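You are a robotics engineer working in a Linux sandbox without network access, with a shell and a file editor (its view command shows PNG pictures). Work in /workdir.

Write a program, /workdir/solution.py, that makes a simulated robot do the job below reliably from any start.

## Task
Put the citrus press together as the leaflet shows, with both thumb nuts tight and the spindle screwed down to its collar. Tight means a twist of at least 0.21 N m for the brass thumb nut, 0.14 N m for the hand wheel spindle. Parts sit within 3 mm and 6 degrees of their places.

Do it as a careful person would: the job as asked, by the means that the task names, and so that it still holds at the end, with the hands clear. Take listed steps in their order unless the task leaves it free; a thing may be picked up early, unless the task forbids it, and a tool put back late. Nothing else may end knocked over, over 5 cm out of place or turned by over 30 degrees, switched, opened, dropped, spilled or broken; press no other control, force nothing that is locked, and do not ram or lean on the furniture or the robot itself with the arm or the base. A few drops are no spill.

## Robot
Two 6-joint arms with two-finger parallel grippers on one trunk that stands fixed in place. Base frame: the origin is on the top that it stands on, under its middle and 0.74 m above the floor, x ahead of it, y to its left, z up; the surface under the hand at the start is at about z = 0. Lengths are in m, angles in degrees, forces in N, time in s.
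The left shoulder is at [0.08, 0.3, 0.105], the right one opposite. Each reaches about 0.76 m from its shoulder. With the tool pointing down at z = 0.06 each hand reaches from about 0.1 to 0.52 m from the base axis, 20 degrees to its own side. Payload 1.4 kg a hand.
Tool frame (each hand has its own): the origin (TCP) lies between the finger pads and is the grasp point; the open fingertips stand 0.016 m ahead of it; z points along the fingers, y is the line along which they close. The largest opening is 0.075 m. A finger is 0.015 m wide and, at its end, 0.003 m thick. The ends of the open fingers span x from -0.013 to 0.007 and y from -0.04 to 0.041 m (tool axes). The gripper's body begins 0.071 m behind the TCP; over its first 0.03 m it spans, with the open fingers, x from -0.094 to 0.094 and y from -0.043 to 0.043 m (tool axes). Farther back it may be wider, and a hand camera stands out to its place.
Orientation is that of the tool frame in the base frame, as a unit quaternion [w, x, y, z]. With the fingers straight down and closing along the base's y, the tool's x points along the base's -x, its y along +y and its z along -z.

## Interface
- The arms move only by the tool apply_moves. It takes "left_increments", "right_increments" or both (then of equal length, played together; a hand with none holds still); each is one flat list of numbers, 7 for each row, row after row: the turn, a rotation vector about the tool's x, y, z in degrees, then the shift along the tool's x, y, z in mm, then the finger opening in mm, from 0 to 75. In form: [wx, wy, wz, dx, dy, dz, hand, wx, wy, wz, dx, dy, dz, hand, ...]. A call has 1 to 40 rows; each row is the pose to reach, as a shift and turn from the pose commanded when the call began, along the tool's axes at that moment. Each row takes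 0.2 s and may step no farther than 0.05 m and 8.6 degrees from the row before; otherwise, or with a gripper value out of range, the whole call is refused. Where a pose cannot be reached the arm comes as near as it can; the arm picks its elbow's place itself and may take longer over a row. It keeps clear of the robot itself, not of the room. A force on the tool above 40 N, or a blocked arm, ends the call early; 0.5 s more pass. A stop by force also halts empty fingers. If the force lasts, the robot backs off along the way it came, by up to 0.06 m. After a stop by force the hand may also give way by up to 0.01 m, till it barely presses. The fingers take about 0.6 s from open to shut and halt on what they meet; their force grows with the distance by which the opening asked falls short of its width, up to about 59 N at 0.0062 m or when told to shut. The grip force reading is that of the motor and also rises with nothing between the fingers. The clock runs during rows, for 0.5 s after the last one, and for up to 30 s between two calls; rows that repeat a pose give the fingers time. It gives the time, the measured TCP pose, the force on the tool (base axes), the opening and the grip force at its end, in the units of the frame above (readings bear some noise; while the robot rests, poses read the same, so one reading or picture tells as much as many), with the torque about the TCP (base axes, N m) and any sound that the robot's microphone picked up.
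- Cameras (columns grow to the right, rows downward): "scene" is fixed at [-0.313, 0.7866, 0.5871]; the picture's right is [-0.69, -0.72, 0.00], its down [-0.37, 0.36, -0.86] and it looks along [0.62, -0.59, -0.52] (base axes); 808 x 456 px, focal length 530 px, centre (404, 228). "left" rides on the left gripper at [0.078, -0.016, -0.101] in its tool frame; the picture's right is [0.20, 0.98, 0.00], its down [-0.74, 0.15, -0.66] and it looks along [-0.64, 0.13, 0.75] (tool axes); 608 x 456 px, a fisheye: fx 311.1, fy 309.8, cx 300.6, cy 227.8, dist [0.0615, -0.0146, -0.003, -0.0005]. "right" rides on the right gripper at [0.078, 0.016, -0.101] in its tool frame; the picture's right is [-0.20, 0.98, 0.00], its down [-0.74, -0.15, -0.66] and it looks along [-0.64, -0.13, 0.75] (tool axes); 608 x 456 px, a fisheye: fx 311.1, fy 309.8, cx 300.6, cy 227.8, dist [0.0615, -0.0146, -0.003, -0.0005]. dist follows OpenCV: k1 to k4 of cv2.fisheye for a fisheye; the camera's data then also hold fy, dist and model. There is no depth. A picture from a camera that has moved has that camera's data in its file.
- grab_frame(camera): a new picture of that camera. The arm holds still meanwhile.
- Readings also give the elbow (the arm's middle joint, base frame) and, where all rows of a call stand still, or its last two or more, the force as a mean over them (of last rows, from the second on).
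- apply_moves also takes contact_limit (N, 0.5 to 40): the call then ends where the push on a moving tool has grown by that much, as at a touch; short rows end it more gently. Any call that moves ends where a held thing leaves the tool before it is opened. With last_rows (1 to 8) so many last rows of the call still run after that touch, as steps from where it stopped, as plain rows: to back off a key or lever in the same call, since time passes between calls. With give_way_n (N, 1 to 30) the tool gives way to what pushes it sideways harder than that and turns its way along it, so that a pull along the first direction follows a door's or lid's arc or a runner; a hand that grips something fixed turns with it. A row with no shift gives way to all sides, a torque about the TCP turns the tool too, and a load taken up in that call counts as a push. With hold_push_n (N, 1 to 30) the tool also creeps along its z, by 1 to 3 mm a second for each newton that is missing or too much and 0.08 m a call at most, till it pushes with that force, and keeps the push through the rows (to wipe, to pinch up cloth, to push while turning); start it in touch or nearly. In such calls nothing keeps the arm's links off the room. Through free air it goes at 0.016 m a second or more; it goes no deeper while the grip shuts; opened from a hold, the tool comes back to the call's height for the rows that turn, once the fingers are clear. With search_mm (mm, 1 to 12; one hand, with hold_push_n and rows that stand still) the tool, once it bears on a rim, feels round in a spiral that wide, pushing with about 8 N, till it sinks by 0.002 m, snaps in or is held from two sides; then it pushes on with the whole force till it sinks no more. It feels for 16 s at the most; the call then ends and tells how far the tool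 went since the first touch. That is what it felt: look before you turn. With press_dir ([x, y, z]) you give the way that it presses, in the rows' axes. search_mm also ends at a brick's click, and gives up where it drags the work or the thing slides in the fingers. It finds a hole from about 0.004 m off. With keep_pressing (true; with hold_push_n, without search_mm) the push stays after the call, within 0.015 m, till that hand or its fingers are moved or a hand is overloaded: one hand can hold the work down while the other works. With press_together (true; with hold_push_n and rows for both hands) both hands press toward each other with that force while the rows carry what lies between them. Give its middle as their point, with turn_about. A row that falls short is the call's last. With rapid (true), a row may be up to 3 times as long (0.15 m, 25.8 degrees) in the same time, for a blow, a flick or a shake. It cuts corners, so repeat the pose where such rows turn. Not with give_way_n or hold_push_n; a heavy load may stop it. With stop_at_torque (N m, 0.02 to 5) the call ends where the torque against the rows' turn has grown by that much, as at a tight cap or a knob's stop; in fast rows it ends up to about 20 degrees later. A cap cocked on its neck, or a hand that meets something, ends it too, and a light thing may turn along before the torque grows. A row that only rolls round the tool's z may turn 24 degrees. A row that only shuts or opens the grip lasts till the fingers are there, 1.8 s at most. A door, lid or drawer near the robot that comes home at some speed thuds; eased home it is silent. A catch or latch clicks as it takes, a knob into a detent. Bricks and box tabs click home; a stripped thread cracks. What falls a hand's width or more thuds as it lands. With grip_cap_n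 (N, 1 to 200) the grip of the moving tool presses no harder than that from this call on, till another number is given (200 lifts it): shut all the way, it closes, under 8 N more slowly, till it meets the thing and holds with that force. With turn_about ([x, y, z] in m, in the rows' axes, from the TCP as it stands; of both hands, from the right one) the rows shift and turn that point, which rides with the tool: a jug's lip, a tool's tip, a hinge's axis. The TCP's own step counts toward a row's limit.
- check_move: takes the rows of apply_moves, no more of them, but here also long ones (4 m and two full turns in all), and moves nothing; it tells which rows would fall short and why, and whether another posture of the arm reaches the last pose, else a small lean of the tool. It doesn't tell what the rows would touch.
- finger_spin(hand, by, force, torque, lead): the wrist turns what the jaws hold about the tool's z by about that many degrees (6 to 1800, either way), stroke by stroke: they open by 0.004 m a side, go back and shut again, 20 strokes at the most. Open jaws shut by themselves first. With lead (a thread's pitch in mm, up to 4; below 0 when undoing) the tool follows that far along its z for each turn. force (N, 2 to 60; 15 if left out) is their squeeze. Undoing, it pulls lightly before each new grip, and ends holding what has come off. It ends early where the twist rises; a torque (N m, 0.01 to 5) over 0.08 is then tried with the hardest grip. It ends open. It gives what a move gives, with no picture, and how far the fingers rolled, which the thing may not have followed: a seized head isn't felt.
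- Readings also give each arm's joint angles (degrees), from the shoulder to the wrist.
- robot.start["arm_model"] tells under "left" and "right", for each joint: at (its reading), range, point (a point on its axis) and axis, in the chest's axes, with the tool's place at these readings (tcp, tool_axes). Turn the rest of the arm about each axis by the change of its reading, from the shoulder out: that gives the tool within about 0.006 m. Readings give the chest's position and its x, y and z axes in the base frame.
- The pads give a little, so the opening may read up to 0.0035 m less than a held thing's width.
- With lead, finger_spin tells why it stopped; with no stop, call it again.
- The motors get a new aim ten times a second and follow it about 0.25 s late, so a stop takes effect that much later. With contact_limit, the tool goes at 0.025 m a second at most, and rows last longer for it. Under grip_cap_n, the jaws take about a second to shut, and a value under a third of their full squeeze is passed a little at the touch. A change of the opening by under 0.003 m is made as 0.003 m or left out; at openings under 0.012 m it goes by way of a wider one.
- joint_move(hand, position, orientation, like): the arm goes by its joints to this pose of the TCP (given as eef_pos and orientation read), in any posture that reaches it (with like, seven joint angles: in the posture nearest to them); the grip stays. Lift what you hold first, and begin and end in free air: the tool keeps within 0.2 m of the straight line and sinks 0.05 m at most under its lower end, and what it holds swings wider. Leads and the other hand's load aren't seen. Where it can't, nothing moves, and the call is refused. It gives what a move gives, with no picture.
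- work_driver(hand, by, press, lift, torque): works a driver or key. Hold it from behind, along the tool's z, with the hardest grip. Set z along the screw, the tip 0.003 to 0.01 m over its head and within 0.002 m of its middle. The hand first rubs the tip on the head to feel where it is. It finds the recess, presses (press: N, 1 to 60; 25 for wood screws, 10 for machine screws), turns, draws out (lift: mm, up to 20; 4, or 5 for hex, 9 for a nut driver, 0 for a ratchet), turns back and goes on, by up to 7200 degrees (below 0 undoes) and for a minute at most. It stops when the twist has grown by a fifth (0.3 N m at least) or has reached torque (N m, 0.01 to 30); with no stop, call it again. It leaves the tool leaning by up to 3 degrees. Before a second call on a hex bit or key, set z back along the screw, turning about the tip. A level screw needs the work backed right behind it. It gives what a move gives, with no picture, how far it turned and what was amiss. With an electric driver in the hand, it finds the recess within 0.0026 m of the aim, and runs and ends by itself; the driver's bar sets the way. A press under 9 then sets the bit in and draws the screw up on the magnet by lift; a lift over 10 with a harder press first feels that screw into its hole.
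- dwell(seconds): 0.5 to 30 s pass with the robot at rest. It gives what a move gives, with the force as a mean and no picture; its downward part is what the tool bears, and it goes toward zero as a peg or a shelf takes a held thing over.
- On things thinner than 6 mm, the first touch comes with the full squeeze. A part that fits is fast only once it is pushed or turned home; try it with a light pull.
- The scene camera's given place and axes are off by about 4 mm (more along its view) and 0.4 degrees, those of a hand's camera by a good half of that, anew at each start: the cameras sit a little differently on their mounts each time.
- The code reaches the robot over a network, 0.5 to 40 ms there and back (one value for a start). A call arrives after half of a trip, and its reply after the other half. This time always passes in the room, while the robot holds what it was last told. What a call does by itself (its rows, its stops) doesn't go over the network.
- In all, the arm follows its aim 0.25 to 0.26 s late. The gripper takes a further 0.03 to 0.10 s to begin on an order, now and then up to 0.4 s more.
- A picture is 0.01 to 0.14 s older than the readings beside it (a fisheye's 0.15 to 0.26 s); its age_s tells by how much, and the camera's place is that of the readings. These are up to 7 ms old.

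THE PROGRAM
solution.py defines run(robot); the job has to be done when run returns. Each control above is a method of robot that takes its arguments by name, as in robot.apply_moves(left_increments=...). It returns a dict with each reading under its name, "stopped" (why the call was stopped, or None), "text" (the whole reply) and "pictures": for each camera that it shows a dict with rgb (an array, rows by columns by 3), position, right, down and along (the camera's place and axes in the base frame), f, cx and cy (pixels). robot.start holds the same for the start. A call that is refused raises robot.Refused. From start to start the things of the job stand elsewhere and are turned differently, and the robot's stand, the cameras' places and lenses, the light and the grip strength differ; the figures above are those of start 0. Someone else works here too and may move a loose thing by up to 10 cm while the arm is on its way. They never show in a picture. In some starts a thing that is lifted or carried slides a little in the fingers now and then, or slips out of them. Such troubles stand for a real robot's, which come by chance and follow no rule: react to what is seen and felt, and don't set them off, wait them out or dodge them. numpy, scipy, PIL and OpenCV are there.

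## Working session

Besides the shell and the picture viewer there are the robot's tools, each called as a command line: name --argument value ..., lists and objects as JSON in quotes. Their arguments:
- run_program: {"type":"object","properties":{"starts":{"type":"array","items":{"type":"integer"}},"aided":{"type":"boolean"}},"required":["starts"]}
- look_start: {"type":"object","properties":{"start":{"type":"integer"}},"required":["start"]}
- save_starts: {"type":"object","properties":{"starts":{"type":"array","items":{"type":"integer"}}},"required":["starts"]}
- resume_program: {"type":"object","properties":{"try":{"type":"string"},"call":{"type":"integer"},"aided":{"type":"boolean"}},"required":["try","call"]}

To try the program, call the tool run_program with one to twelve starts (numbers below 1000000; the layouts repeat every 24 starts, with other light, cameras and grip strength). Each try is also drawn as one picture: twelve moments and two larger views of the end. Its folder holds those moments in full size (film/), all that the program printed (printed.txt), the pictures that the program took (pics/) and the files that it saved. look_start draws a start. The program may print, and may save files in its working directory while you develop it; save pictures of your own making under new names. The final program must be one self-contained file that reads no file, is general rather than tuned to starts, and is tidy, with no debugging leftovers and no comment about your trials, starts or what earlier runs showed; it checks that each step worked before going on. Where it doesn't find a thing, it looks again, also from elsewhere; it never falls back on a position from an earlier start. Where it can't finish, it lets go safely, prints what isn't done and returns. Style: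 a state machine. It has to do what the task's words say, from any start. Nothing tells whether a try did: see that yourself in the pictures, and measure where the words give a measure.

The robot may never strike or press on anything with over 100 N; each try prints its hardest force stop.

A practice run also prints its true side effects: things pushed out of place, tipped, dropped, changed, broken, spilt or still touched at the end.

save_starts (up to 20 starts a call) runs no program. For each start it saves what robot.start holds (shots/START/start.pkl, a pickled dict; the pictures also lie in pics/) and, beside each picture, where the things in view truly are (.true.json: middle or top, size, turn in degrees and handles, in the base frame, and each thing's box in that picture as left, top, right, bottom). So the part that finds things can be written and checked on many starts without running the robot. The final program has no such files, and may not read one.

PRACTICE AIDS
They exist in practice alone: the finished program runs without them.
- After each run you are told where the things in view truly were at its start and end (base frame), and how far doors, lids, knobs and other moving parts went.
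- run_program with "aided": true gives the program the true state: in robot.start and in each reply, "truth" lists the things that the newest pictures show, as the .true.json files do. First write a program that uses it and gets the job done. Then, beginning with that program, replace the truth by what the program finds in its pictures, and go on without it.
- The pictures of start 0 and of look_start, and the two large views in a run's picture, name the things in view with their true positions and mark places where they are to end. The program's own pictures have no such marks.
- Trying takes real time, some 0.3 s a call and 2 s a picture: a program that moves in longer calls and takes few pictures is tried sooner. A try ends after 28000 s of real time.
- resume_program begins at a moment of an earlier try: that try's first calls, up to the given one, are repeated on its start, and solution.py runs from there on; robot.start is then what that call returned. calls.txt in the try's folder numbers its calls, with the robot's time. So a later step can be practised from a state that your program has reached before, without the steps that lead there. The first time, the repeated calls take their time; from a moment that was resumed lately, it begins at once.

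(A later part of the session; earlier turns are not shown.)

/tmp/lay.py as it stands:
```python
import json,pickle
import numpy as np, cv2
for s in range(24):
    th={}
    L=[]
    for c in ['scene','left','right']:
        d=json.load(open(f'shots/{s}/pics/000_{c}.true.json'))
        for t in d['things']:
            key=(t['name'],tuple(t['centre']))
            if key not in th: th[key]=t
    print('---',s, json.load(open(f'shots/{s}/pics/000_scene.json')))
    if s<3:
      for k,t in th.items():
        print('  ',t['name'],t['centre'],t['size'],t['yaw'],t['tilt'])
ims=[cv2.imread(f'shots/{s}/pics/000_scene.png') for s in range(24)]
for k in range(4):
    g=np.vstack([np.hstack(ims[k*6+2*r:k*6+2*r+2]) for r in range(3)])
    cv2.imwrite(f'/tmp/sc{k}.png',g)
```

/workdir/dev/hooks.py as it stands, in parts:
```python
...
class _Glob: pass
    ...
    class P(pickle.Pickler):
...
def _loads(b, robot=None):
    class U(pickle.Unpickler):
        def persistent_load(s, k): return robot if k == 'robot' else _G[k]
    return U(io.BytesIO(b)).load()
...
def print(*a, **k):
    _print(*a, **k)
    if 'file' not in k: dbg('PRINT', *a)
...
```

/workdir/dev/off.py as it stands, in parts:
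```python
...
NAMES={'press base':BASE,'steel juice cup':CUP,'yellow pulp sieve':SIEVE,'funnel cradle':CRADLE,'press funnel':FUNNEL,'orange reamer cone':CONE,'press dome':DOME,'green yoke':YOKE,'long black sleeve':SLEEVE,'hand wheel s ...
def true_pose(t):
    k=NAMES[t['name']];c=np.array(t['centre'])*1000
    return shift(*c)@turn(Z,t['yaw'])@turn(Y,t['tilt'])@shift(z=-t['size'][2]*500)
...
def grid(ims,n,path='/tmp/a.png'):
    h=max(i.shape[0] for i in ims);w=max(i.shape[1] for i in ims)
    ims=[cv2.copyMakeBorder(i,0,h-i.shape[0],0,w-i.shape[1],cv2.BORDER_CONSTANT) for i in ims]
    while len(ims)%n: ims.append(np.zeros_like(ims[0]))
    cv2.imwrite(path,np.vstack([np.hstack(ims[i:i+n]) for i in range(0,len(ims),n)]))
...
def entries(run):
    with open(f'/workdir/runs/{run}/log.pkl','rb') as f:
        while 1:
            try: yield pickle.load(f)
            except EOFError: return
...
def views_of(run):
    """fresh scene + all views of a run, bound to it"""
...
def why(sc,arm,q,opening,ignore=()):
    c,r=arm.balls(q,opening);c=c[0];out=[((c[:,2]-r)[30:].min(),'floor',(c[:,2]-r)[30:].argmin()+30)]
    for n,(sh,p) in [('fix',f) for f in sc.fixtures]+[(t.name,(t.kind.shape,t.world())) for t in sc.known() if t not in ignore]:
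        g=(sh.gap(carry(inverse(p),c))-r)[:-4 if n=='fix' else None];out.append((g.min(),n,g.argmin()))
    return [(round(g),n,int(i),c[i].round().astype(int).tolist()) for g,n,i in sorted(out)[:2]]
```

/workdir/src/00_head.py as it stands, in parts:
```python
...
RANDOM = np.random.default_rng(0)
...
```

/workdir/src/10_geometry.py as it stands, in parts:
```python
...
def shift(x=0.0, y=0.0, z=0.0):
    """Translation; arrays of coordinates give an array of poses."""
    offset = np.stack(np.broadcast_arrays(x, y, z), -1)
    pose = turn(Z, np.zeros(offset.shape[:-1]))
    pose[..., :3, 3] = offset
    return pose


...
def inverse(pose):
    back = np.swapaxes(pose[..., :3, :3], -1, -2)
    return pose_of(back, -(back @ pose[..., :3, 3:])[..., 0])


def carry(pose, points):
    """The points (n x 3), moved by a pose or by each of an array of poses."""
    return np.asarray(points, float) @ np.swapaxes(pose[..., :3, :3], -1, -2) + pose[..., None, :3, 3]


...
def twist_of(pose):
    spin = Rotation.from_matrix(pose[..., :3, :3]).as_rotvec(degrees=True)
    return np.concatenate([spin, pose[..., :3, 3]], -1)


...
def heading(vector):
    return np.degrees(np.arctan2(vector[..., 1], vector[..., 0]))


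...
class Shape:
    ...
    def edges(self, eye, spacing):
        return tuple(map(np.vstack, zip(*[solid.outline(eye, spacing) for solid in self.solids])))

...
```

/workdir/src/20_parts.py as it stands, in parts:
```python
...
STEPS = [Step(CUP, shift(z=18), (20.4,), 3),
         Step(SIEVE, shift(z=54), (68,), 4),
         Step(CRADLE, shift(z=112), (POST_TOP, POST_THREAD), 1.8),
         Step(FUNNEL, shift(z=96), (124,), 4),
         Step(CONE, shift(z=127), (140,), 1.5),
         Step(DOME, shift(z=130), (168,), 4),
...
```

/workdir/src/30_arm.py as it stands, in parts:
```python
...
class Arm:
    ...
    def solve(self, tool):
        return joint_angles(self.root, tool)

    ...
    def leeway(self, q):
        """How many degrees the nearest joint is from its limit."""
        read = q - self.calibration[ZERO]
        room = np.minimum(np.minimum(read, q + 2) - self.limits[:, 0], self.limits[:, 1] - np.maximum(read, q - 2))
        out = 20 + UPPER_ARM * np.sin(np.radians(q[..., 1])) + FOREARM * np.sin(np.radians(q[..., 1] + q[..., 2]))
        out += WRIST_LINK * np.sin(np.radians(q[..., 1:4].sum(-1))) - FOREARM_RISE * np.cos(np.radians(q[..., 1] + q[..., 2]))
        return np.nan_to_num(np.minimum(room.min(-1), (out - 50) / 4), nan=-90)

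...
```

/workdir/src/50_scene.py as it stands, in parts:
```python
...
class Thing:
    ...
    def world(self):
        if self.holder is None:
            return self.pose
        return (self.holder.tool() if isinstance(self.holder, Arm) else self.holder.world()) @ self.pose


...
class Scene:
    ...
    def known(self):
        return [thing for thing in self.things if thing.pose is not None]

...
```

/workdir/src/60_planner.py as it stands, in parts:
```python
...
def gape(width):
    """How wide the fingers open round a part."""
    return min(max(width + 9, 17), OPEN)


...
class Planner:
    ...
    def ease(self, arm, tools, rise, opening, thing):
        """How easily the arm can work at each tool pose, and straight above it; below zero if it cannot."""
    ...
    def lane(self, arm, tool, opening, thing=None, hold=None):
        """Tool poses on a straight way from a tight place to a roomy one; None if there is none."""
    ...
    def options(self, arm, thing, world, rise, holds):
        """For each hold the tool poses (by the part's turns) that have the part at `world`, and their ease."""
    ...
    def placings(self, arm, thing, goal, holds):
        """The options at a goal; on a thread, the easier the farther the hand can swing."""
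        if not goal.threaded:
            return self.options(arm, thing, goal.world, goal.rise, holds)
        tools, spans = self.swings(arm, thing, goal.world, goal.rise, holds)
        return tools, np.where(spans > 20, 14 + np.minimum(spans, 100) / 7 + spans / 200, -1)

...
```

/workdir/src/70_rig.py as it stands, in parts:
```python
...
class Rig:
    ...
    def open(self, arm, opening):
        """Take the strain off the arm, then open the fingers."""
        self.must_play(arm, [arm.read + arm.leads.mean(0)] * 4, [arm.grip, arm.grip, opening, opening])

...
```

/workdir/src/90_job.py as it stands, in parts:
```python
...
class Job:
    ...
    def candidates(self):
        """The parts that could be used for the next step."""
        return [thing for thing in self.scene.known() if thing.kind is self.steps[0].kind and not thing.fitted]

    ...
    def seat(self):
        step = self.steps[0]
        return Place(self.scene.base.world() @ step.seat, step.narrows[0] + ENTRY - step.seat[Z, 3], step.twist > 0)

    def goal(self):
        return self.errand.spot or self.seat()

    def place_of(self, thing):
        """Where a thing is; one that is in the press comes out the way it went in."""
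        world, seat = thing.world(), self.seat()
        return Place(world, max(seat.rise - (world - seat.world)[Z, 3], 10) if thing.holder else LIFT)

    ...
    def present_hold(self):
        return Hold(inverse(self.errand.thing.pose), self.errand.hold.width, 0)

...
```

```bash
cd /workdir && for s in 0 1 2 3 5 6 7 9 10 11; do echo == $s; cut -c1-140 runs/015_start$s/printed.txt | uniq -c | head -14; done
```

```text
== 0
      8 reach: the left arm was stopped (left hand out of reach, approached as far as the arm can)
      1 Not done: cradle, funnel, cone, dome, sleeve, sleeve, yoke, nut, nut, spindle
      1 time 270 cpu 29 left ['cradle', 'funnel']
== 1
      1 reach: the left arm was stopped (left hand out of reach, approached as far as the arm can)
      2 screw: the nut does not go down its thread
      1 screw: the fingers have lost the nut
      5 screw: the nut does not go down its thread
      1 check: the spindle sits 5.6 mm and 1 degrees off
      2 screw: the fingers have lost the spindle
      1 check: the spindle sits 3.0 mm and 1 degrees off
      1 The press is put together.
      1 time 3338 cpu 89 left []
== 2
      1 screw: the nut does not go down its thread
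      1 The press is put together.
      1 time 1962 cpu 72 left []
== 3
      1 check: the sleeve sits 3.3 mm and 2 degrees off
      1 start_thread: the nut does not turn (right hand out of reach, approached as far as the arm can)
      1 line_up: the right arm cannot reach there
      6 recover: the right arm cannot reach there
      1 Not done: nut, nut, spindle
      1 give_up: the right arm was stopped (stopped in row 12 (right hand): the arm was blocked; the commanded pose is now the measured one)
      1 time 640 cpu 56 left ['nut', 'nut']
== 5
      1 reach: the right arm finds no free way
      1 grasp: the left arm was stopped (left hand out of reach, approached as far as the arm can)
      7 recover: the left arm was stopped (left hand out of reach, approached as far as the arm can)
      1 Not done: cone, dome, sleeve, sleeve, yoke, nut, nut, spindle
      1 time 401 cpu 42 left ['cone', 'dome']
== 6
      3 deliver: the hand has no room for the cup
      3 lower: the cup does not go down
      1 check: the cone sits 4.3 mm and 24 degrees off
      1 The cone is not where it was.
      7 search: the cone is not to be found
      1 Not done: cone, dome, sleeve, sleeve, yoke, nut, nut, spindle
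      1 time 1371 cpu 150 left ['cone', 'dome']
== 7
      1 grasp: the fingers have not closed on the spindle as they should
      1 The spindle is not where it was.
      1 grasp: the fingers have not closed on the spindle as they should
      1 reach: the right arm was stopped (stopped in row 6 (right hand): the force on the tool passed its limit at 40 N (the readings are from after
      1 take_up: the spindle is not on its thread
      1 check: the spindle sits 8.8 mm and 1 degrees off
      1 check: the spindle sits 5.4 mm and 1 degrees off
      1 The press is put together.
      1 time 2072 cpu 85 left []
== 9
      1 The cup is not where it was.
      2 lower: the left arm was stopped (left hand out of reach, approached as far as the arm can)
      6 recover: the left arm was stopped (left hand out of reach, approached as far as the arm can)
      1 Not done: cradle, funnel, cone, dome, sleeve, sleeve, yoke, nut, nut, spindle
      1 give_up: the left arm was stopped (stopped in row 6 (left hand): the held thing left the tool; the commanded pose is now the measured one)
      1 time 339 cpu 40 left ['cradle', 'funnel']
== 10
      1 The cup is not where it was.
      8 choose: no way is found to take the cradle to its place
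      1 Not done: cradle, funnel, cone, dome, sleeve, sleeve, yoke, nut, nut, spindle
      1 time 268 cpu 78 left ['cradle', 'funnel']
== 11
      1 check: the cone sits 2.3 mm and 5 degrees off
      1 lower: the sleeve does not go down
      1 The nut is not where it was.
      1 screw: the fingers have lost the nut
      1 check: the nut sits 3.3 mm and 4 degrees off
      8 choose: no way is found to take the spindle to its place
      1 Not done: spindle
      1 time 1615 cpu 243 left ['spindle']
```

```bash
cd /workdir && grep -v "^\[[0-9]* [0-9]*s\]     see" runs/015_start6/dbg.txt | cut -c1-150 | sed -n 4,50p;  python3 dev/g1.py 015_start6 cup 55 57 | cut -c1-230
```

```text
[48 104s] choose cpu 21
[48 104s] reach cup left tilt 20 w 56  cpu 21
[54 125s] grasp cpu 22
[55 127s]   gripped cup 56.7 of 56 41.6
[57 130s] deliver cpu 22
[57 130s] PRINT deliver: the hand has no room for the cup
[57 130s] recover cpu 22
[59 132s] deliver cpu 22
[59 132s] PRINT deliver: the hand has no room for the cup
[59 132s] recover cpu 23
[61 134s] deliver cpu 23
[61 134s] PRINT deliver: the hand has no room for the cup
[61 134s] recover cpu 23
[63 135s] set_aside cpu 23
[63 135s] deliver cpu 23
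[64 138s] line_up cpu 23
[65 138s]   miss 5.71 sd [0.24 0.26 0.43]
[67 139s]   miss 1.91 sd [0.23 0.25 0.42]
[68 140s] lower cpu 24
[73 148s]   sink 0 radius 0 -> 2.64 [ 0.78 -0.38]
[75 154s]   sink 0 radius 1.2 -> 2.25 [-1.94 -1.33]
[77 161s]   sink 0 radius 2.2 -> 2.33 [-2.79 -0.93]
[79 167s]   sink 0 radius 3.2 -> 2.2 [-2.99 -1.17]
[79 167s] PRINT lower: the cup does not go down
[79 167s] recover cpu 24
[81 170s] deliver cpu 25
[82 172s] line_up cpu 25
[83 172s]   miss 2.15 sd [0.22 0.24 0.42]
[84 173s] lower cpu 25
[87 178s]   sink 0 radius 0 -> 2.82 [ 0.91 -0.52]
[89 185s]   sink 0 radius 1.2 -> 2.59 [-1.15 -0.77]
[91 192s]   sink 0 radius 2.2 -> 2.61 [-2.32  0.41]
[93 198s]   sink 0 radius 3.2 -> 2.88 [-3.   -0.41]
[93 198s] PRINT lower: the cup does not go down
[93 198s] recover cpu 25
[95 202s] deliver cpu 25
[96 203s] line_up cpu 25
[97 203s]   miss 3.18 sd [0.21 0.23 0.41]
[99 204s]   miss 0.89 sd [0.2  0.23 0.4 ]
[99 204s] lower cpu 26
[103 212s]   sink 0 radius 0 -> 2.73 [ 1.63 -1.  ]
[105 218s]   sink 0 radius 1.2 -> 3.05 [-1.3  -0.14]
[107 225s]   sink 0 radius 2.2 -> 2.97 [-2.11 -1.69]
[109 231s]   sink 0 radius 3.2 -> 2.79 [-2.39 -1.51]
[109 231s] PRINT lower: the cup does not go down
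[109 231s] recover cpu 26
[111 235s] set_aside cpu 26
55 left 3 last [0. 0. 0. 0. 0. 0. 0.] pos [176.8 333.8  50.5] F [-0.2, 0.0, 0.7] open 0.0567 41.6 {'grip_cap_n': 45}  
56 left 14 last [  0.   -0.2   0.1  26.9  -0.3 -67.7   0. ] pos [176.8 332.6 121.3] F [0.4, -2.6, -0.2] open 0.0567 41.2 {}  
  view 57 left part in tool [-14.7   0.6  45.1] tool-part [ 0.6  1.3 47.4] est [169.2 334.6  97.4] true [([174.0, 330.0, 96.0], -154.0, 0)] mount [-0.2  0.1  0.   0.9 -1.3  2. ]
```

```bash
cd /workdir && cat > dev/st.py <<'EOF'
"""helpers: job snapshot at a state"""
exec(open('/workdir/dev/off.py').read())
def job_at(run,call,name=None):
    out=None
    for e in entries(run):
        if e[0]=='start': st=e[1]
        if e[0]=='state' and e[1]<=call and (name is None or e[2]==name): out=e
    job=_loads(zlib.decompress(out[3]));job.scene.fixtures=Scene(st).fixtures
    job.steps=STEPS[len(STEPS)-len(job.steps):]
    print('at',out[1],out[2]);return job
def dbg(*a): print(*a)
def layout(sc):
    for t in sc.known(): w=t.world();print('  %-10s'%t.name,w[:3,3].round(),'yaw %.0f'%heading(w[:3,X] if w[2,2]>.7 else w[:3,Z]),'in' if t.holder else '')
    print('  wall',sc.walls if sc.wall_found else None,'feet',[a.foot[:3,3].round() for a in sc.arms])
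EOF
cat > /tmp/q.py <<'EOF'
exec(open('/workdir/dev/st.py').read())
j=job_at('015_start6',57,'deliver');layout(j.scene);e=j.errand;P=j.planner
for nm,h in (('nom',e.hold),('now',j.present_hold())):
    g=j.goal();(tools,),(ease,)=P.placings(e.arm,e.thing,g,[h]);print(nm,twist_of(inverse(e.hold.tool)@h.tool),ease.round())
    for i in np.argsort(-ease)[:3]:
        print(i,P.lane(e.arm,shift(z=g.rise)@tools[i],gape(h.width),e.thing,h.tool) is not None,why(j.scene,e.arm,e.arm.solve(tools[i]),gape(h.width),[e.thing]),e.arm.leeway(e.arm.solve(tools[i])))
EOF
python3 /tmp/q.py
```

```text
at 57 deliver
  base       [314. 234.  -0.] yaw 75 
  leaflet    [564. 428.   0.] yaw -92 
  peg board  [506.  22.  -0.] yaw -119 
  yoke       [408. 474.  -0.] yaw 93 
  sieve      [134. 453.   0.] yaw -0 
  cone       [ 65. -95.  -0.] yaw 0 
  nut        [ 288. -138.    0.] yaw 0 
  nut        [488. 164.  -0.] yaw -0 
  sleeve     [538.  77.  10.] yaw -119 
  sleeve     [512.  31.  10.] yaw -119 
  spindle    [ 333. -298.    4.] yaw 108 
  cradle     [327. 443.  -0.] yaw 90 
  funnel     [138.  10.  -0.] yaw 0 
  cup        [169. 335.  72.] yaw 0 in
  dome       [295.  50.  -0.] yaw -0 
  wall [[  1.     0.     0.   669.88]] feet [array([ 60., 300.,  -0.]), array([  60., -300.,   -0.])]
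nom [0. 0. 0. 0. 0. 0.] [-1. -1. -1. -1. -1. -1. -1. -1. -1. -1. -1. -1. -1. -1. -1. -1. -1. -1. -1. -1. -1. -1. -1. -1. -1. -1. -1. -1. -1. -1. -1. -1. -1. -1. 18. 22. 25. 22. 18. -1. -1. -1. -1. -1. -1. -1. -1. -1.]
36 True [(8, 'spindle', 54, [123, 285, 194]), (10, 'base', 50, [243, 253, 359])] 5.303740887387562
37 False [(8, 'base', 10, [343, 275, 109]), (8, 'spindle', 54, [123, 288, 194])] 5.477867572477223
35 False [(8, 'base', 25, [319, 184, 109]), (8, 'spindle', 54, [122, 283, 194])] 5.4464343198831955
now [ 31.93   0.27 -84.06   1.69   2.35   1.43] [-1. -1. -1. -1. -1. -1. -1. -1. -1. -1. -1. -1. -1. -1. -1. -1. -1. -1. -1. -1. -1. -1. 17. 21. 24. 21. 17. -1. -1. -1. -1. -1. -1. -1. -1. -1. -1. -1. -1. -1. -1. -1. -1. -1. -1. -1. -1. -1.]
24 False [(7, 'base', 50, [247, 253, 357]), (8, 'spindle', 54, [124, 285, 193])] 4.492548937948413
23 False [(7, 'base', 50, [245, 246, 357]), (8, 'spindle', 54, [123, 283, 193])] 4.5814934933947455
25 False [(8, 'spindle', 54, [124, 288, 194]), (8, 'base', 50, [248, 260, 357])] 4.732586081941548
```

```bash
cd /workdir && cat > /tmp/q2.py <<'EOF'
exec(open('/workdir/dev/st.py').read())
for run,call in (('015_start10',9999),('015_start11',9999)):
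    j=job_at(run,call,'choose');layout(j.scene);P=j.planner;th=j.candidates()[0];g=j.seat();s=j.place_of(th)
    for arm in j.scene.arms:
        t,e=P.options(arm,th,s.world,s.rise,th.kind.holds);t2,e2=P.placings(arm,th,g,th.kind.holds)
        print(arm.name,'take',(e.max(1)>0).sum(),e.max().round(),'place',(e2.max(1)>0).sum(),e2.max().round(),'both',((e.max(1)>0)&(e2.max(1)>0)).sum())
        q=arm.solve(t);lw=arm.leeway(q);ok=np.argwhere(lw>1)
        print('  reachable',len(ok))
        for i,k in ok[RANDOM.permutation(len(ok))[:4]]: print('   ',i,k,e[i,k].round(),lw[i,k].round(),why(j.scene,arm,q[i,k],gape(th.kind.holds[i].width),[th]))
EOF
python3 /tmp/q2.py
```

```text
at 118 choose
  base       [ 346. -128.    0.] yaw 74 
  leaflet    [585. 131.   0.] yaw -94 
  peg board  [ 400. -357.   -0.] yaw -106 
  yoke       [431. 107.  -0.] yaw 92 
  sieve      [ 346. -127.   54.] yaw -83 in
  cone       [ 424. -509.    0.] yaw -0 
  nut        [ 220. -348.   -0.] yaw 0 
  nut        [ 298. -300.   -0.] yaw 0 
  sleeve     [ 417. -297.   10.] yaw -105 
  sleeve     [ 403. -348.   10.] yaw -105 
  spindle    [ 482. -314.    3.] yaw 94 
  cradle     [345. 175.  -0.] yaw 97 
  funnel     [334. 172.  -0.] yaw 0 
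  cup        [ 347. -128.   19.] yaw 22 in
  dome       [ 247. -521.   -0.] yaw 0 
  wall [[  1.    -0.01   0.   689.49]] feet [array([ 60., 300.,  -0.]), array([  60., -300.,   -0.])]
left take 0 -1.0 place 11 31.0 both 0
  reachable 166
    138 1 -1.0 12.0 [(-22, 'floor', 42, [246, 280, -1]), (-10, 'funnel', 22, [331, 209, 32])]
    118 1 -1.0 21.0 [(-22, 'floor', 42, [276, 302, -1]), (-8, 'funnel', 20, [357, 198, 32])]
    51 1 -1.0 32.0 [(-9, 'funnel', 19, [368, 176, 29]), (12, 'base', 54, [105, 277, 199])]
    35 0 -1.0 10.0 [(-4, 'funnel', 17, [319, 181, 16]), (2, 'fix', 51, [114, 249, 363])]
right take 0 -1.0 place 23 31.0 both 0
  reachable 90
    33 0 -1.0 38.0 [(-4, 'funnel', 17, [319, 182, 16]), (8, 'base', 51, [165, -97, 272])]
    118 0 -1.0 26.0 [(-23, 'floor', 42, [390, 29, -2]), (-10, 'funnel', 22, [349, 139, 32])]
    54 0 -1.0 53.0 [(-5, 'funnel', 5, [297, 182, 35]), (12, 'base', 53, [123, -190, 214])]
    134 0 -1.0 4.0 [(-6, 'funnel', 17, [332, 152, 16]), (-2, 'base', 51, [217, -88, 218])]
at 640 choose
  base       [235. 182.   0.] yaw 131 
  leaflet    [591. 575.   0.] yaw -92 
  peg board  [528.  75.  -0.] yaw -116 
  yoke       [235. 182. 214.] yaw -49 in
  sieve      [235. 182.  54.] yaw -124 in
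  cone       [234. 182. 128.] yaw -49 in
  nut        [189. 236. 228.] yaw 176 in
  nut        [282. 127. 229.] yaw -4 in
  sleeve     [189. 236. 124.] yaw -117 in
  sleeve     [282. 127. 124.] yaw -132 in
  spindle    [584.  69.   4.] yaw -121 
  cradle     [235. 182. 112.] yaw -49 in
  funnel     [234. 183.  96.] yaw -4 in
  cup        [234. 182.  18.] yaw 41 in
  dome       [235. 182. 130.] yaw 71 in
  wall [[  1.     0.     0.   696.88]] feet [array([ 60., 300.,  -0.]), array([  60., -300.,   -0.])]
left take 0 -1.0 place 4 23.0 both 0
  reachable 115
    0 8 -1.0 31.0 [(-22, 'yoke', 50, [265, 84, 258]), (-20, 'nut', 51, [235, 118, 238])]
    1 10 -1.0 31.0 [(-13, 'peg board', 22, [503, 0, 3]), (-12, 'yoke', 51, [218, 135, 270])]
    2 5 -1.0 45.0 [(-21, 'yoke', 52, [197, 179, 226]), (-20, 'peg board', 22, [498, 17, 30])]
    2 14 -1.0 17.0 [(-48, 'floor', 42, [424, 66, -27]), (-17, 'nut', 51, [232, 114, 235])]
right take 0 -1.0 place 7 29.0 both 0
  reachable 57
    0 8 -1.0 11.0 [(-10, 'peg board', 19, [517, 8, 6]), (8, 'dome', 55, [94, -275, 145])]
    0 31 -1.0 2.0 [(-78, 'floor', 42, [599, -99, -57]), (-7, 'peg board', 5, [520, -3, 4])]
    9 36 -1.0 4.0 [(-83, 'floor', 42, [432, 72, -62]), (-22, 'peg board', 22, [495, 21, 32])]
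    1 8 -1.0 9.0 [(-10, 'peg board', 22, [499, 6, 12]), (8, 'dome', 55, [92, -273, 146])]
```

```bash
cd /workdir && cat dev/feas.py; cat > /tmp/q3.py <<'EOF'
exec(open('/workdir/dev/st.py').read())
ims=[]
def top(sc,T=None,k=.62):
    im=np.full((600,760,3),255,np.uint8)
    def px(p): return (int(380-p[1]*k),int(520-p[0]*k))
    for sh,p,c in [(s,p,(150,150,150)) for s,p in sc.fixtures]+[(t.kind.shape,t.world(),(0,0,200)) for t in sc.known()]+[(NAMES[t['name']].shape,true_pose(t),(0,150,0)) for t in T or [] if t['name'] in NAMES and 'spindle' not in t['name'] and 'leaf' not in t['name']]:
        for u in carry(p,sh.edges(np.array([500.,0,0]),3)[0]): cv2.circle(im,px(u),0,c)
    for t in T or []:
        if 'spindle' in t['name']: cv2.circle(im,px(np.array(t['centre'])*1000),3,(0,150,0))
    return im
for run in ('015_start10','015_start11'):
    j=job_at(run,9999,'choose');sc,V,T,st=views_of(run)
    first={}
    print([(t['name'][:9],(np.array(t['centre'][:2])*1000).round().tolist()) for t in T if 'spindle' in t['name'] or 'funnel' in t['name'] or 'cup' in t['name']][:12])
    ims.append(top(j.scene,st['truth']))
grid(ims,2)
EOF
python3 /tmp/q3.py
```

```text
exec(open('/workdir/dev/off.py').read())
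from lay import things
for s in map(int,sys.argv[1:]):
    st=start_of(s);sc=Scene(st);T=things(s);seed(sc,T);pl=Planner(sc);pl.floor=CRUISE;lf=sc.things[1]
    a=np.radians(-45 if lf.pose is None or abs(heading(lf.pose[:3,1]))>25 else 0);sc.walls=np.array([[np.cos(a),np.sin(a),0,690 if a==0 else 545]])
    if sc.base.pose is None: print(s,'no base');continue
    out=[];t0=time.time()
    sp=sc.all(SPINDLE)[0]
    if sp.pose is not None: sp.pose=None
    for step in STEPS:
        c=[t for t in sc.all(step.kind) if not t.fitted];th=c[0];goal=Place(sc.base.pose@step.seat,step.narrows[0]-step.seat[2,3]+7,step.twist>0)
        if th.pose is None: out.append(th.name[:4]+'?')
        else:
            r=pl.transfer(th,Place(th.world()),goal)
            if r: out.append('%s:%s%d/%.0f'%(th.name[:4],r[1].name[0],angle_between(r[2].tool[:3,2],-np.eye(3)[2]).round(),r[0]))
            else:
                t=time.time();sp=pl.stopover(th,Place(th.world()),goal);out.append(th.name[:4].upper()+(':relay%.0fs/%.0f/z%.0f'%(time.time()-t,sp[0],sp[1].world[2,3]) if sp is not None else ':FAIL'))
        if step.twist:
            b=pl.best_swing(th,goal,[]);out.append('(%s%d %d)'%(b[0].name[0],angle_between(b[1].tool[:3,2],-np.eye(3)[2]).round(),b[3].max()) if b else '(NOSWING)')
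        sc.put(th,goal.world,sc.base,[0]*6);th.fitted=True
    print(s,round(time.time()-t0)," ".join(out[-7:]),flush=True)
at 118 choose
[('steel jui', [130.0, -37.0]), ('funnel cr', [344.0, 173.0]), ('press fun', [126.0, -420.0]), ('hand whee', [477.0, -277.0]), ('steel jui', [171.0, 25.0]), ('steel jui', [171.0, 24.0]), ('steel jui', [348.0, -129.0]), ('steel jui', [345.0, -130.0]), ('steel jui', [343.0, -131.0]), ('steel jui', [345.0, -130.0]), ('steel jui', [344.0, -130.0])]
at 640 choose
[('steel jui', [185.0, 435.0]), ('funnel cr', [140.0, 603.0]), ('press fun', [499.0, 289.0]), ('hand whee', [569.0, 37.0]), ('steel jui', [186.0, 434.0]), ('steel jui', [237.0, 180.0]), ('steel jui', [239.0, 182.0]), ('steel jui', [238.0, 181.0]), ('steel jui', [238.0, 182.0]), ('funnel cr', [140.0, 598.0]), ('funnel cr', [236.0, 182.0]), ('funnel cr', [239.0, 181.0])]
```

View /tmp/a.png

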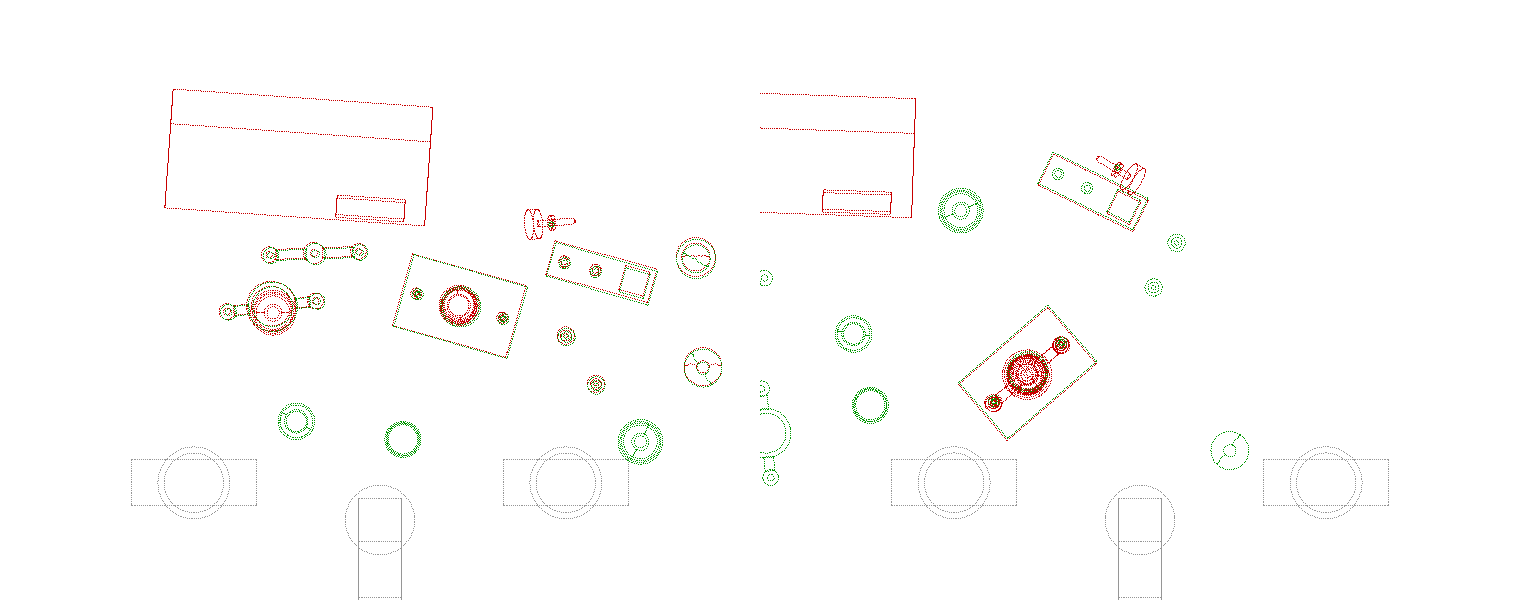

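```bash
cd /workdir && cat dev/probe2.py dev/probe3.py dev/probe4.py dev/probe5.py dev/fake2.py dev/fake.py | cut -c1-260
```

```text
exec(open('/workdir/dev/off.py').read())
import re
from scipy.optimize import least_squares
D=[];sc=Scene(start_of(0))
for a in sc.arms: a.calibration*=0
for r in ('016_start0','016_start2'):
    ch,o=pickle.load(open(f'runs/{r}/probe.pkl','rb'));D+=[(k%6>3,)+x for k,x in enumerate(o)]
B=[];F=[]
for mast,name,op,P,t in D:
    a=sc.arms[name=='right'];q=joint_angles(a.drawn_root,P)
    m=re.search(r'\(row (\d+): ([^;]*); short by ([\d.]+) m and ([\d.]+)',t)
    if not m: F.append((a,op,q[-1],mast));continue
    n=int(m.group(1))
    if 'body' in m.group(2) and n>9: B.append((a,op,(q[n-1]+q[n-2])/2,mast))
exec(open('/workdir/dev/probe2.py').read())
from scipy.optimize import differential_evolution
def pack(S):
    C=[];L1=[];Ft=[]
    for a,op,q,m in S:
        c,r=a.balls(q,75);C.append(c[0][:52]);L1.append(carry(inverse(link_poses(a.root,q)[1]),c[0][:43]));Ft.append(c[0][:43]-a.foot[:3,3])
    return np.array(C),np.array(L1),np.array(Ft),r[:52]
b,f=pack(B),pack(F)
def gaps(p,S):
    C,L,Ft,r=S;h=r[:43]
    g0=length(L*[1,0,1]+[0,1,0]*np.maximum(np.abs(L[...,1:2])-p[9],0))-h-p[0]
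    g1=length(L-np.clip(L[...,2:],0,264)*[0,0,1])-h-p[1]
    g2=length(np.maximum(np.abs(Ft-[0,0,p[8]])-[p[2],p[3],p[4]],0))-h-p[5]
    g3=length(C-np.clip(C[...,2:],0,p[6])*[0,0,1])-r-p[7]
    return np.stack([g.min(1) for g in (g0,g1,g2,g3)],1)
def cost(p):
    e=gaps(p,b).min(1);return np.sqrt(e**2+4).sum()+np.maximum(-gaps(p,f).min(1),0).sum()
r=differential_evolution(cost,[(20,70),(20,60),(0,60),(0,130),(0,60),(0,70),(60,300),(20,80),(-20,60),(0,30)],maxiter=60,popsize=8,seed=1,polish=False)
p=r.x;g=gaps(p,b);e=g.min(1);print(p.round(),r.fun,np.percentile(e,[0,5,25,50,75,90,95,98,100]),np.bincount(g.argmin(1)))
for i in np.argsort(-e)[:8]: print(g[i].round(),B[i][2].round(),B[i][0].side,B[i][0].drawn_tool(B[i][2])[:3,3].round())
exec(open('/workdir/dev/probe2.py').read())
def pack(S):
    L=[link_poses(a.root,q) for a,op,q,m in S];side=np.array([s[0].side for s in S])
    d={k:np.array([l[k] for l in L]) for k in (0,1,2,3,4,6)};d['root']=np.array([s[0].root for s in S]);d['mast']=np.array([shift() for s in S]);d['side']=side;return d
b,f=pack(B),pack(F)
g=lambda *a:np.stack(np.meshgrid(*a),-1).reshape(-1,3).astype(float)
hand={6:g(range(-110,111,15),range(-60,61,15),range(-160,21,10)),3:g(range(-15,100,15),[0],range(-15,80,15))}
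body={'root':g([0],[0],range(-105,60,15)),0:g([-20,20,40],[-30,0,30],[-40,-20,0,20]),1:g([-20,0,20],[0],range(0,200,25)),'mast':g([-30,0,30],[0],range(0,240,30))}
left=np.ones(len(B),bool)
for it in range(8):
    best=[]
    for hk,hp in hand.items():
        def pts(S):
            P=np.repeat(hp[None],len(S['side']),0);P[...,1]*=-S['side'][:,None];return (P@np.swapaxes(S[hk][:,:3,:3],1,2)+S[hk][:,None,:3,3]).astype(np.float32)
        Hb,Hf=pts(b),pts(f)
        for bk,bp in body.items():
            for p in bp:
                d=length(Hb-carry(b[bk],[p]).astype(np.float32));df=length(Hf-carry(f[bk],[p]).astype(np.float32))
                R=np.minimum(np.partition(d,1,0)[1],df.min(0)+2);n=(d[left]<R+5).sum(0)-2*((d[left]<R+15)&(d[left]>R+5)).sum(0)/2;i=n.argmax();best.append((n[i],hk,hp[i],bk,p,R[i],d[:,i]))
    n,hk,hp,bk,p,R,d=max(best,key=lambda x:x[0]);left&=d>R+5;print(n,hk,hp,bk,p,round(R),left.sum(),flush=True)
exec(open('/workdir/dev/probe2.py').read())
rows=[]
for mast,name,op,P,t in D:
    m=re.search(r'short: row ([\d, ]+) \(row (\d+): ([^;]*); short by ([\d.]+) m and ([\d.]+)',t)
    if m:
        l=eval('['+m.group(1)+']');rows.append((int(m.group(2)),l[0],len(l),l[-1],m.group(3),float(m.group(4)),float(m.group(5)),t))
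import collections
print(collections.Counter(r[4] for r in rows))
R=[r for r in rows if r[0]>9 and 'body' in r[4]]
print(collections.Counter((r[5],r[6]) for r in R).most_common(12));print(sum(r[0]!=r[1] for r in R),sum(r[3]!=38 for r in R))
print([r[-1][:260] for r in R if r[0]!=r[1]][:2])
"""blind kinematic smoke test of the states after the survey"""
import sys,types,os,numpy as np
sys.path.insert(0,'/workdir/dev');from fake import fake
m=types.ModuleType('sol');sys.modules['sol']=m;exec(compile(open('/workdir/solution.py').read(),'solution.py','exec'),m.__dict__);G=m.__dict__
off=open('/workdir/dev/off.py').read();exec(off[off.index('NAMES='):off.index('def old_views')]+off[off.index('def seed'):off.index('import zlib')],G)
for s in sys.argv[1:]:
    r=fake(G,int(s));J=[];ap=r.apply_moves
    def apply_moves(**k):
        rep=ap(**k)
        for a in ('left','right'):
            if rep[a+'_opening']==0: rep[a+'_opening']=J[0].errand.hold.width/1000
        if 'stop_at_torque' in k: rep['stopped']='torque'
        else: rep['stopped']=None
        return rep
    r.apply_moves=apply_moves
    m.Scene.measure=lambda *a,**k:{};m.Scene.refit=lambda *a,**k:True
    m.Rig.look=lambda self,arm:None;m.Arm.yielding=lambda s,q:np.zeros(6)
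    def get_up(self):
        J.append(self);sc=self.scene
        for arm in sc.arms: self.rig.rise(arm);arm.leads=arm.leads*0
        m.FRICTION=m.FRICTION*0
        m.seed(sc,r.start['truth']);lf=sc.things[1];sp=sc.all(m.SPINDLE)[0]
        if sp.pose is not None: sp.pose=m.shift(*sp.pose[:2,3])@m.turn(2,90)@m.shift(-37)@m.SPINDLE.rests[0]
        a=np.radians(-45 if lf.pose is None or abs(m.heading(lf.pose[:3,1]))>25 else 0);sc.walls=np.array([[np.cos(a),np.sin(a),0,690 if a==0 else 545]]);sc.wall_found=True
        self.planner.floor=m.CRUISE
        return self.choose
    m.Job.get_up=get_up
    m.run(r)
"""a kinematic fake robot for catching plain errors"""
import pickle,numpy as np,sys,os
def fake(G,s):
    st=pickle.load(open(f'/workdir/shots/{s}/start.pkl','rb'))
    sys.path.insert(0,'/workdir/dev');os.chdir('/workdir');from lay import things
    st['truth']=things(s);os.makedirs('/tmp/fk',exist_ok=True);os.chdir('/tmp/fk');os.system('rm -f /tmp/fk/*')
    class F:
        class Refused(Exception):pass
        start=st
        def __init__(s):
            s.sc=G['Scene'](st);s.rep={k:v for k,v in st.items() if k!='pictures'}
        def apply_moves(s,**k):
            for a in s.sc.arms:
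                r=k.get(a.name+'_increments')
                if r is None: continue
                r=np.reshape(r,(-1,7));assert len(r)<=40
                P=G['twisted'](np.vstack([np.zeros(6),r[:,:6]]));d=G['twist_of'](G['inverse'](P[:-1])@P[1:]);assert G['length'](d[:,:3]).max()<8.6 and G['length'](d[:,3:]).max()<50,d
                T=a.drawn_tool(a.read)@P[-1];q=a.read=G['joint_angles'](a.drawn_root,T)
                s.rep[a.name+'_joint angles']=[-a.side*q[0],q[1],0,q[2],q[3],90+a.side*q[4],-a.side*q[5]];s.rep[a.name+'_eef_pos']=T[:3,3]/1000;s.rep[a.name+'_opening']=r[-1,6]/1000
                s.rep['time_s']+=.5+.2*len(r)
            return dict(s.rep)
        def grab_frame(s,camera): return {'pictures':st['pictures'],'text':''}
    return F()
if __name__=='__main__':
    G={'__name__':'sol'};import types;m=types.ModuleType('sol');sys.modules['sol']=m;exec(compile(open('/workdir/solution.py').read(),'solution.py','exec'),m.__dict__)
    for s in sys.argv[1:]: m.run(fake(m.__dict__,int(s)))
```

```bash
cd /workdir && cat dev/xs.py | cut -c1-200; python3 dev/xs.py 015_start8 015_start7 015_start2 015_start11 2>&1 | cut -c1-900
```

```text
import re,sys
for r in sys.argv[1:]:
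    out=[];prev=None
    for l in open(f'/workdir/runs/{r}/dbg.txt'):
        if ' X ' not in l: continue
        m=re.search(r'X (.*?) ang (\S+) Tz (\S+) open (\S+) (\S+) (\[.*?\]) (\[\(.*?\)\]) (\[.*?\]) ?(.*)',l)
        if not m: print('?',l[:100]);continue
        tag,ang,tz,op,sq,a,b,snd,cut=m.groups()
        try: a=eval(re.search(r'open \S+ \S+ (\[.*\]) \[\(\[\d+, -?\d+, 121',l).group(1));b=eval(re.search(r'(\[\(\[\d+, -?\d+, 121.*?\)\])',l).group(1))
        except Exception as e: a=[];b=[((0,),0)]
        y={tuple(np//10 for np in x[0][:2]):x[1] for x in a}
        d=[round((prev[k]-y[k]+180)%360-180) for k in y if prev and k in prev and tag!='free'];prev=y
        if tag=='free': print(' | '.join(out));out=[r[4:],'w%.0f'%float(op),'b%d'%b[0][1]]
        out.append('%s a%.0f T%s d%s%s'%(tag.replace('stop 0','s').replace('grip ','g'),float(ang),tz,max(d,key=abs) if d else '',' *' if 'row' in l else '')+(snd if 'crack' in l else ''))
    print(' | '.join(out),'b',b[0][1])

start8 | w49 | b-90 | free a44 T0.11 d | s.10 a1 T-0.08 d1 * | s.20 a2 T-0.00 d2 * | s.30 a6 T0.00 d6 * | s.45 a11 T-0.07 d9 * | g8 a22 T0.15 d0 | g15 a22 T0.25 d0 | g25 a21 T0.18 d0
start8 | w50 | b-90 | free a43 T0.06 d | s.30 a15 T-0.03 d11 * | s.30 a16 T0.03 d0 *
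start8 | w69 | b-90 | free a44 T0.11 d | s.07 a43 T0.19 d43 | s.07 a43 T0.17 d44 | s.07 a43 T0.17 d43 | s.07 a43 T0.18 d43 | s.07 a43 T0.18 d43 | s.14 a44 T0.14 d44 | s.14 a43 T0.17 d45 | s.14 a43 T0.17 d43 | s.14 a37 T-0.04 d37 * | s.20 a44 T0.18 d44 | s.20 a44 T0.16 d45 | s.20 a43 T0.18 d43 | s.20 a43 T0.35 d43 | s.20 a7 T-0.14 d8 * | s.30 a4 T0.29 d2 * | g8 a22 T0.32 d0 | g15 a21 T0.54 d0 | g25 a21 T0.96 d1 b -92.0

start7 | w49 | b-89 | free a43 T0.09 d | s.10 a1 T-0.03 d0 * | s.20 a2 T-0.06 d0 * | s.30 a5 T-0.08 d5 * | s.45 a42 T0.29 d9 | s.45 a2 T0.13 d1 * | g8 a21 T0.18 d0 | g15 a21 T0.17 d0 | g25 a21 T0.08 d0
start7 | w49 | b-89 | free a43 T0.03 d | s.30 a43 T0.23 d43 | s.30 a3 T0.05 d3 * | s.30 a26 T0.07 d7 *
start7 | w69 | b-89 | free a44 T0.08 d | s.07 a43 T0.16 d44 | s.07 a43 T0.15 d43 | s.07 a43 T0.15 d45 | s.07 a43 T0.16 d44 | s.07 a43 T0.11 d44 | s.14 a43 T0.16 d43 | s.14 a43 T0.17 d44 | s.14 a43 T0.18 d43 | s.14 a11 T-0.14 d12 * | s.20 a11 T-0.14 d12 * | s.30 a3 T0.05 d3 * | g8 a21 T0.29 d0 | g15 a21 T0.54 d0 | g25 a20 T0.90 d0
start7 | w69 | b-89 | free a44 T0.11 d | s.07 a0 T-0.24 d0 * | s.14 a1 T-0.23 d-1 * | s.20 a1 T-0.27 d0 * | s.30 a1 T-0.20 d1 * | g8 a20 T0.27 d0 | g15 a20 T0.60 d0 | g25 a19 T0.85 d0
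start7 | w69 | b-89 | free a44 T0.11 d | s.07 a-0 T-0.24 d-1 * | s.14 a1 T-0.09 d1 * | s.20 a0 T0.10 d0 * | s.30 a0 T-0.22 d-1 * | g8 a22 T0.14 d1 | g15 a21 T0.27 d0 | g25 a20 T0.48 d0 b -89.0

start2 | w49 | b-180 | free a44 T0.08 d | s.10 a2 T-0.08 d2 * | s.20 a9 T-0.04 d9 * | s.30 a4 T-0.14 d3 * | s.45 a11 T-0.05 d6 * | g8 a21 T0.20 d0 | g15 a21 T0.20 d0 | g25 a20 T0.32 d1
start2 | w49 | b-180 | free a43 T0.06 d | s.30 a2 T-0.02 d1 * | s.30 a3 T0.02 d0 *
start2 | w69 | b-180 | free a43 T0.08 d | s.07 a43 T0.13 d43 | s.07 a6 T-0.06 d6 * | s.14 a43 T0.19 d43 | s.14 a44 T0.24 d42 | s.14 a44 T0.17 d43 | s.14 a43 T0.22 d42 | s.14 a43 T0.14 d43 | s.20 a43 T0.20 d42 | s.20 a43 T0.20 d43 | s.20 a43 T0.19 d43 | s.20 a43 T0.19 d42 | s.20 a43 T0.22 d44 | s.30 a43 T0.18 d43 | s.30 a43 T0.29 d42 | s.30 a11 T0.09 d11 * | g8 a21 T0.32 d0 | g15 a20 T0.53 d0 | g25 a20 T0.84 d0 b -180.0

start11 | w49 | b-49 | free a44 T0.09 d | s.10 a0 T0.01 d1 * | s.20 a1 T-0.13 d1 * | s.30 a1 T0.06 d1 * | s.45 a43 T0.32 d7 | s.45 a42 T0.40 d3 | s.45 a4 T-0.08 d0 * | g8 a21 T0.15 d0 | g15 a21 T0.18 d0 | g25 a21 T0.29 d1
start11 | w49 | b-49 | free a43 T0.11 d | s.30 a14 T0.13 d14 * | s.30 a12 T-0.10 d7 *
start11 | w49 | b-49 | free a43 T0.11 d | s.30 a1 T0.03 d0 * | s.30 a0 T-0.03 d0 * b -49.0
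```

```bash
cd /workdir && f() { grep -v "^\[[0-9]* [0-9]*s\]     see" runs/$1/dbg.txt | cut -c1-150 | grep -B$3 -A$4 -m1 "$2"; }; f 015_start11 "sleeve does not go" 14 14; echo; f 015_start3 "sleeve sits" 10 3; echo; f 015_start5 "no free way" 4 8; echo; f 015_start7 "passed its limit" 3 3; python3 dev/g1.py 015_start7 spindle 548 556 | cut -c1-330
```

```text
[257 486s] reach sleeve left tilt 40 w 18.2  cpu 49
[264 501s] grasp cpu 50
[265 502s]   gripped sleeve 17.9 of 18.2 40.1
[267 506s] deliver cpu 50
[269 510s] line_up cpu 50
[272 514s]   miss 2.54 sd [0.18 0.16 0.2 ]
[275 516s]   miss 0.4 sd [0.17 0.15 0.19]
[275 516s] lower cpu 51
[276 519s]   sink 112.0 radius 0 -> 108.73 [-1.44  1.26]
[277 521s]   sink 97.0 radius 0 -> 96.23 [-0.73 -0.1 ]
[278 525s]   sink 0 radius 0 -> 9.13 [ 1.83 -2.4 ]
[280 532s]   sink 0 radius 1.2 -> 7.66 [ 1.79 -1.66]
[282 538s]   sink 0 radius 2.2 -> 5.53 [ 1.45 -1.91]
[284 545s]   sink 0 radius 3.2 -> 4.68 [ 1.2  -1.71]
[284 545s] PRINT lower: the sleeve does not go down
[284 545s] recover cpu 51
[286 550s] deliver cpu 51
[289 557s] line_up cpu 52
[292 562s]   miss 1.62 sd [0.18 0.2  0.22]
[296 564s]   miss 0.35 sd [0.17 0.19 0.21]
[296 564s] lower cpu 53
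[297 567s]   sink 112.0 radius 0 -> 107.92 [-1.38  0.98]
[298 569s]   sink 97.0 radius 0 -> 95.67 [-0.31  0.01]
[299 573s]   sink 0 radius 0 -> 0.26 [-0.   -0.49]
[299 573s] release cpu 53
[301 577s] check cpu 53
[303 577s]   sits [ 0.31  0.11 -0.26] tilt 0.2 [True, True] [([286, 127, 169], -131.0, 0), ([192, 235, 169], -117.0, 0)]
[303 577s] choose cpu 53
[303 577s] reach yoke left tilt 38 w 34  cpu 53

[233 450s] line_up cpu 42
[236 454s]   miss 2.83 sd [0.34 0.23 0.25]
[243 461s]   miss 0.85 sd [0.21 0.17 0.19]
[245 464s] lower cpu 44
[246 466s]   sink 112.0 radius 0 -> 110.68 [-1.24 -1.77]
[247 468s]   sink 97.0 radius 0 -> 96.04 [-0.3  -0.35]
[248 472s]   sink 0 radius 0 -> 0.32 [-1.32  0.6 ]
[248 472s] release cpu 44
[250 477s] check cpu 44
[252 477s]   sits [ 1.82 -2.46 -1.2 ] tilt 1.5 [True, True] [([317, 6, 169], 20.0, 0), ([329, -137, 169], 4.0, 0)]
[252 477s] PRINT check: the sleeve sits 3.3 mm and 2 degrees off
[252 477s] recover cpu 44
[253 479s] choose cpu 44
[253 479s] reach sleeve right tilt 45 w 18.2  cpu 45

[4 8s] find_base cpu 1
[35 73s] find_parts cpu 9
[49 116s] choose cpu 21
[49 116s] reach cup right tilt 40 w 56  cpu 21
[49 116s] PRINT reach: the right arm finds no free way
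[49 116s] recover cpu 23
[50 129s] choose cpu 23
[50 129s] reach cup right tilt 30 w 56  cpu 24
[56 145s] grasp cpu 25
[57 147s]   gripped cup 56.7 of 56 40.3
[59 151s] deliver cpu 26
[61 157s] line_up cpu 26
[62 157s]   miss 3.54 sd [0.27 0.31 0.21]

[544 1330s] recover cpu 67
[546 1333s] choose cpu 67
[546 1333s] reach spindle right tilt 100 w 48 relay cpu 68
[552 1347s] PRINT reach: the right arm was stopped (stopped in row 6 (right hand): the force on the tool passed its limit at 40 N (the readings are fr
[552 1347s] recover cpu 69
[554 1350s] choose cpu 69
[554 1350s] reach spindle right tilt 90 w 15.5 relay cpu 70
  view 548 right part in tool [86.2  6.1 58.4] tool-part [-45.7  24.1  90.6] est [445.5  72.8  14.2] true [([454.0, 77.0, 16.0], 67.0, 72)] mount [-0.3  0.3 -0.1 -0.9  2.6 -3.7]
549 right 8 last [ 1.   0.5  1.5 -1.2 -7.2  2.8 57. ] pos [428.7  98.8  91.6] F [9.2, 6.9, 1.3] open 0.0571 0.0 {}  
550 right 8 last [ 0.3 -0.1 -0.1 -0.9 -1.1 -2.2 57. ] pos [426.2  97.4  94.4] F [3.8, 2.2, 0.5] open 0.0571 0.1 {}  
551 right 8 last [ 0.5  0.  -0.2 -0.7 -1.8 -2.3 57. ] pos [434.2 101.7 112.3] F [2.6, 2.4, 1.3] open 0.0571 0.0 {}  
552 right 10 last [ 0.  -0.1 -0.  31.3 22.1 60.2 57. ] pos [433.  104.6  73.9] F [2.7, 1.5, 3.2] open 0.0571 0.1 {} stopped in row 6 (right hand): the force on the tool passed its limit at 40 N (the readings are from after the stop); the commanded pose is now the measured one 
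553 right 4 last [-1.   0.4  0.9  4.5  6.   3.3 57.1] pos [431.9 101.9  71.9] F [1.8, 1.4, 3.5] open 0.0571 0.2 {}  
554 right 5 last [ -0.6  -0.1   0.5  -6.7  -3.4 -26.7  57.1] pos [430.1  90.   80.6] F [11.0, 8.6, 3.1] open 0.0571 0.1 {}  
555 right 15 last [ 19.2  -3.2  87.8 -19.9  -0.2 -21.4  24.5] pos [417.1  89.7 100.1] F [6.9, 5.7, 1.8] open 0.0235 0.1 {}  
  view 556 right part in tool [ 10.3 -88.4  65.9] tool-part [-61.2  26.4  88.5] est [447.9  78.4  13.8] true [([448.0, 70.0, 15.0], 58.0, 72)] mount [-0.3  0.3 -0.1 -0.9  2.6 -3.7]
```

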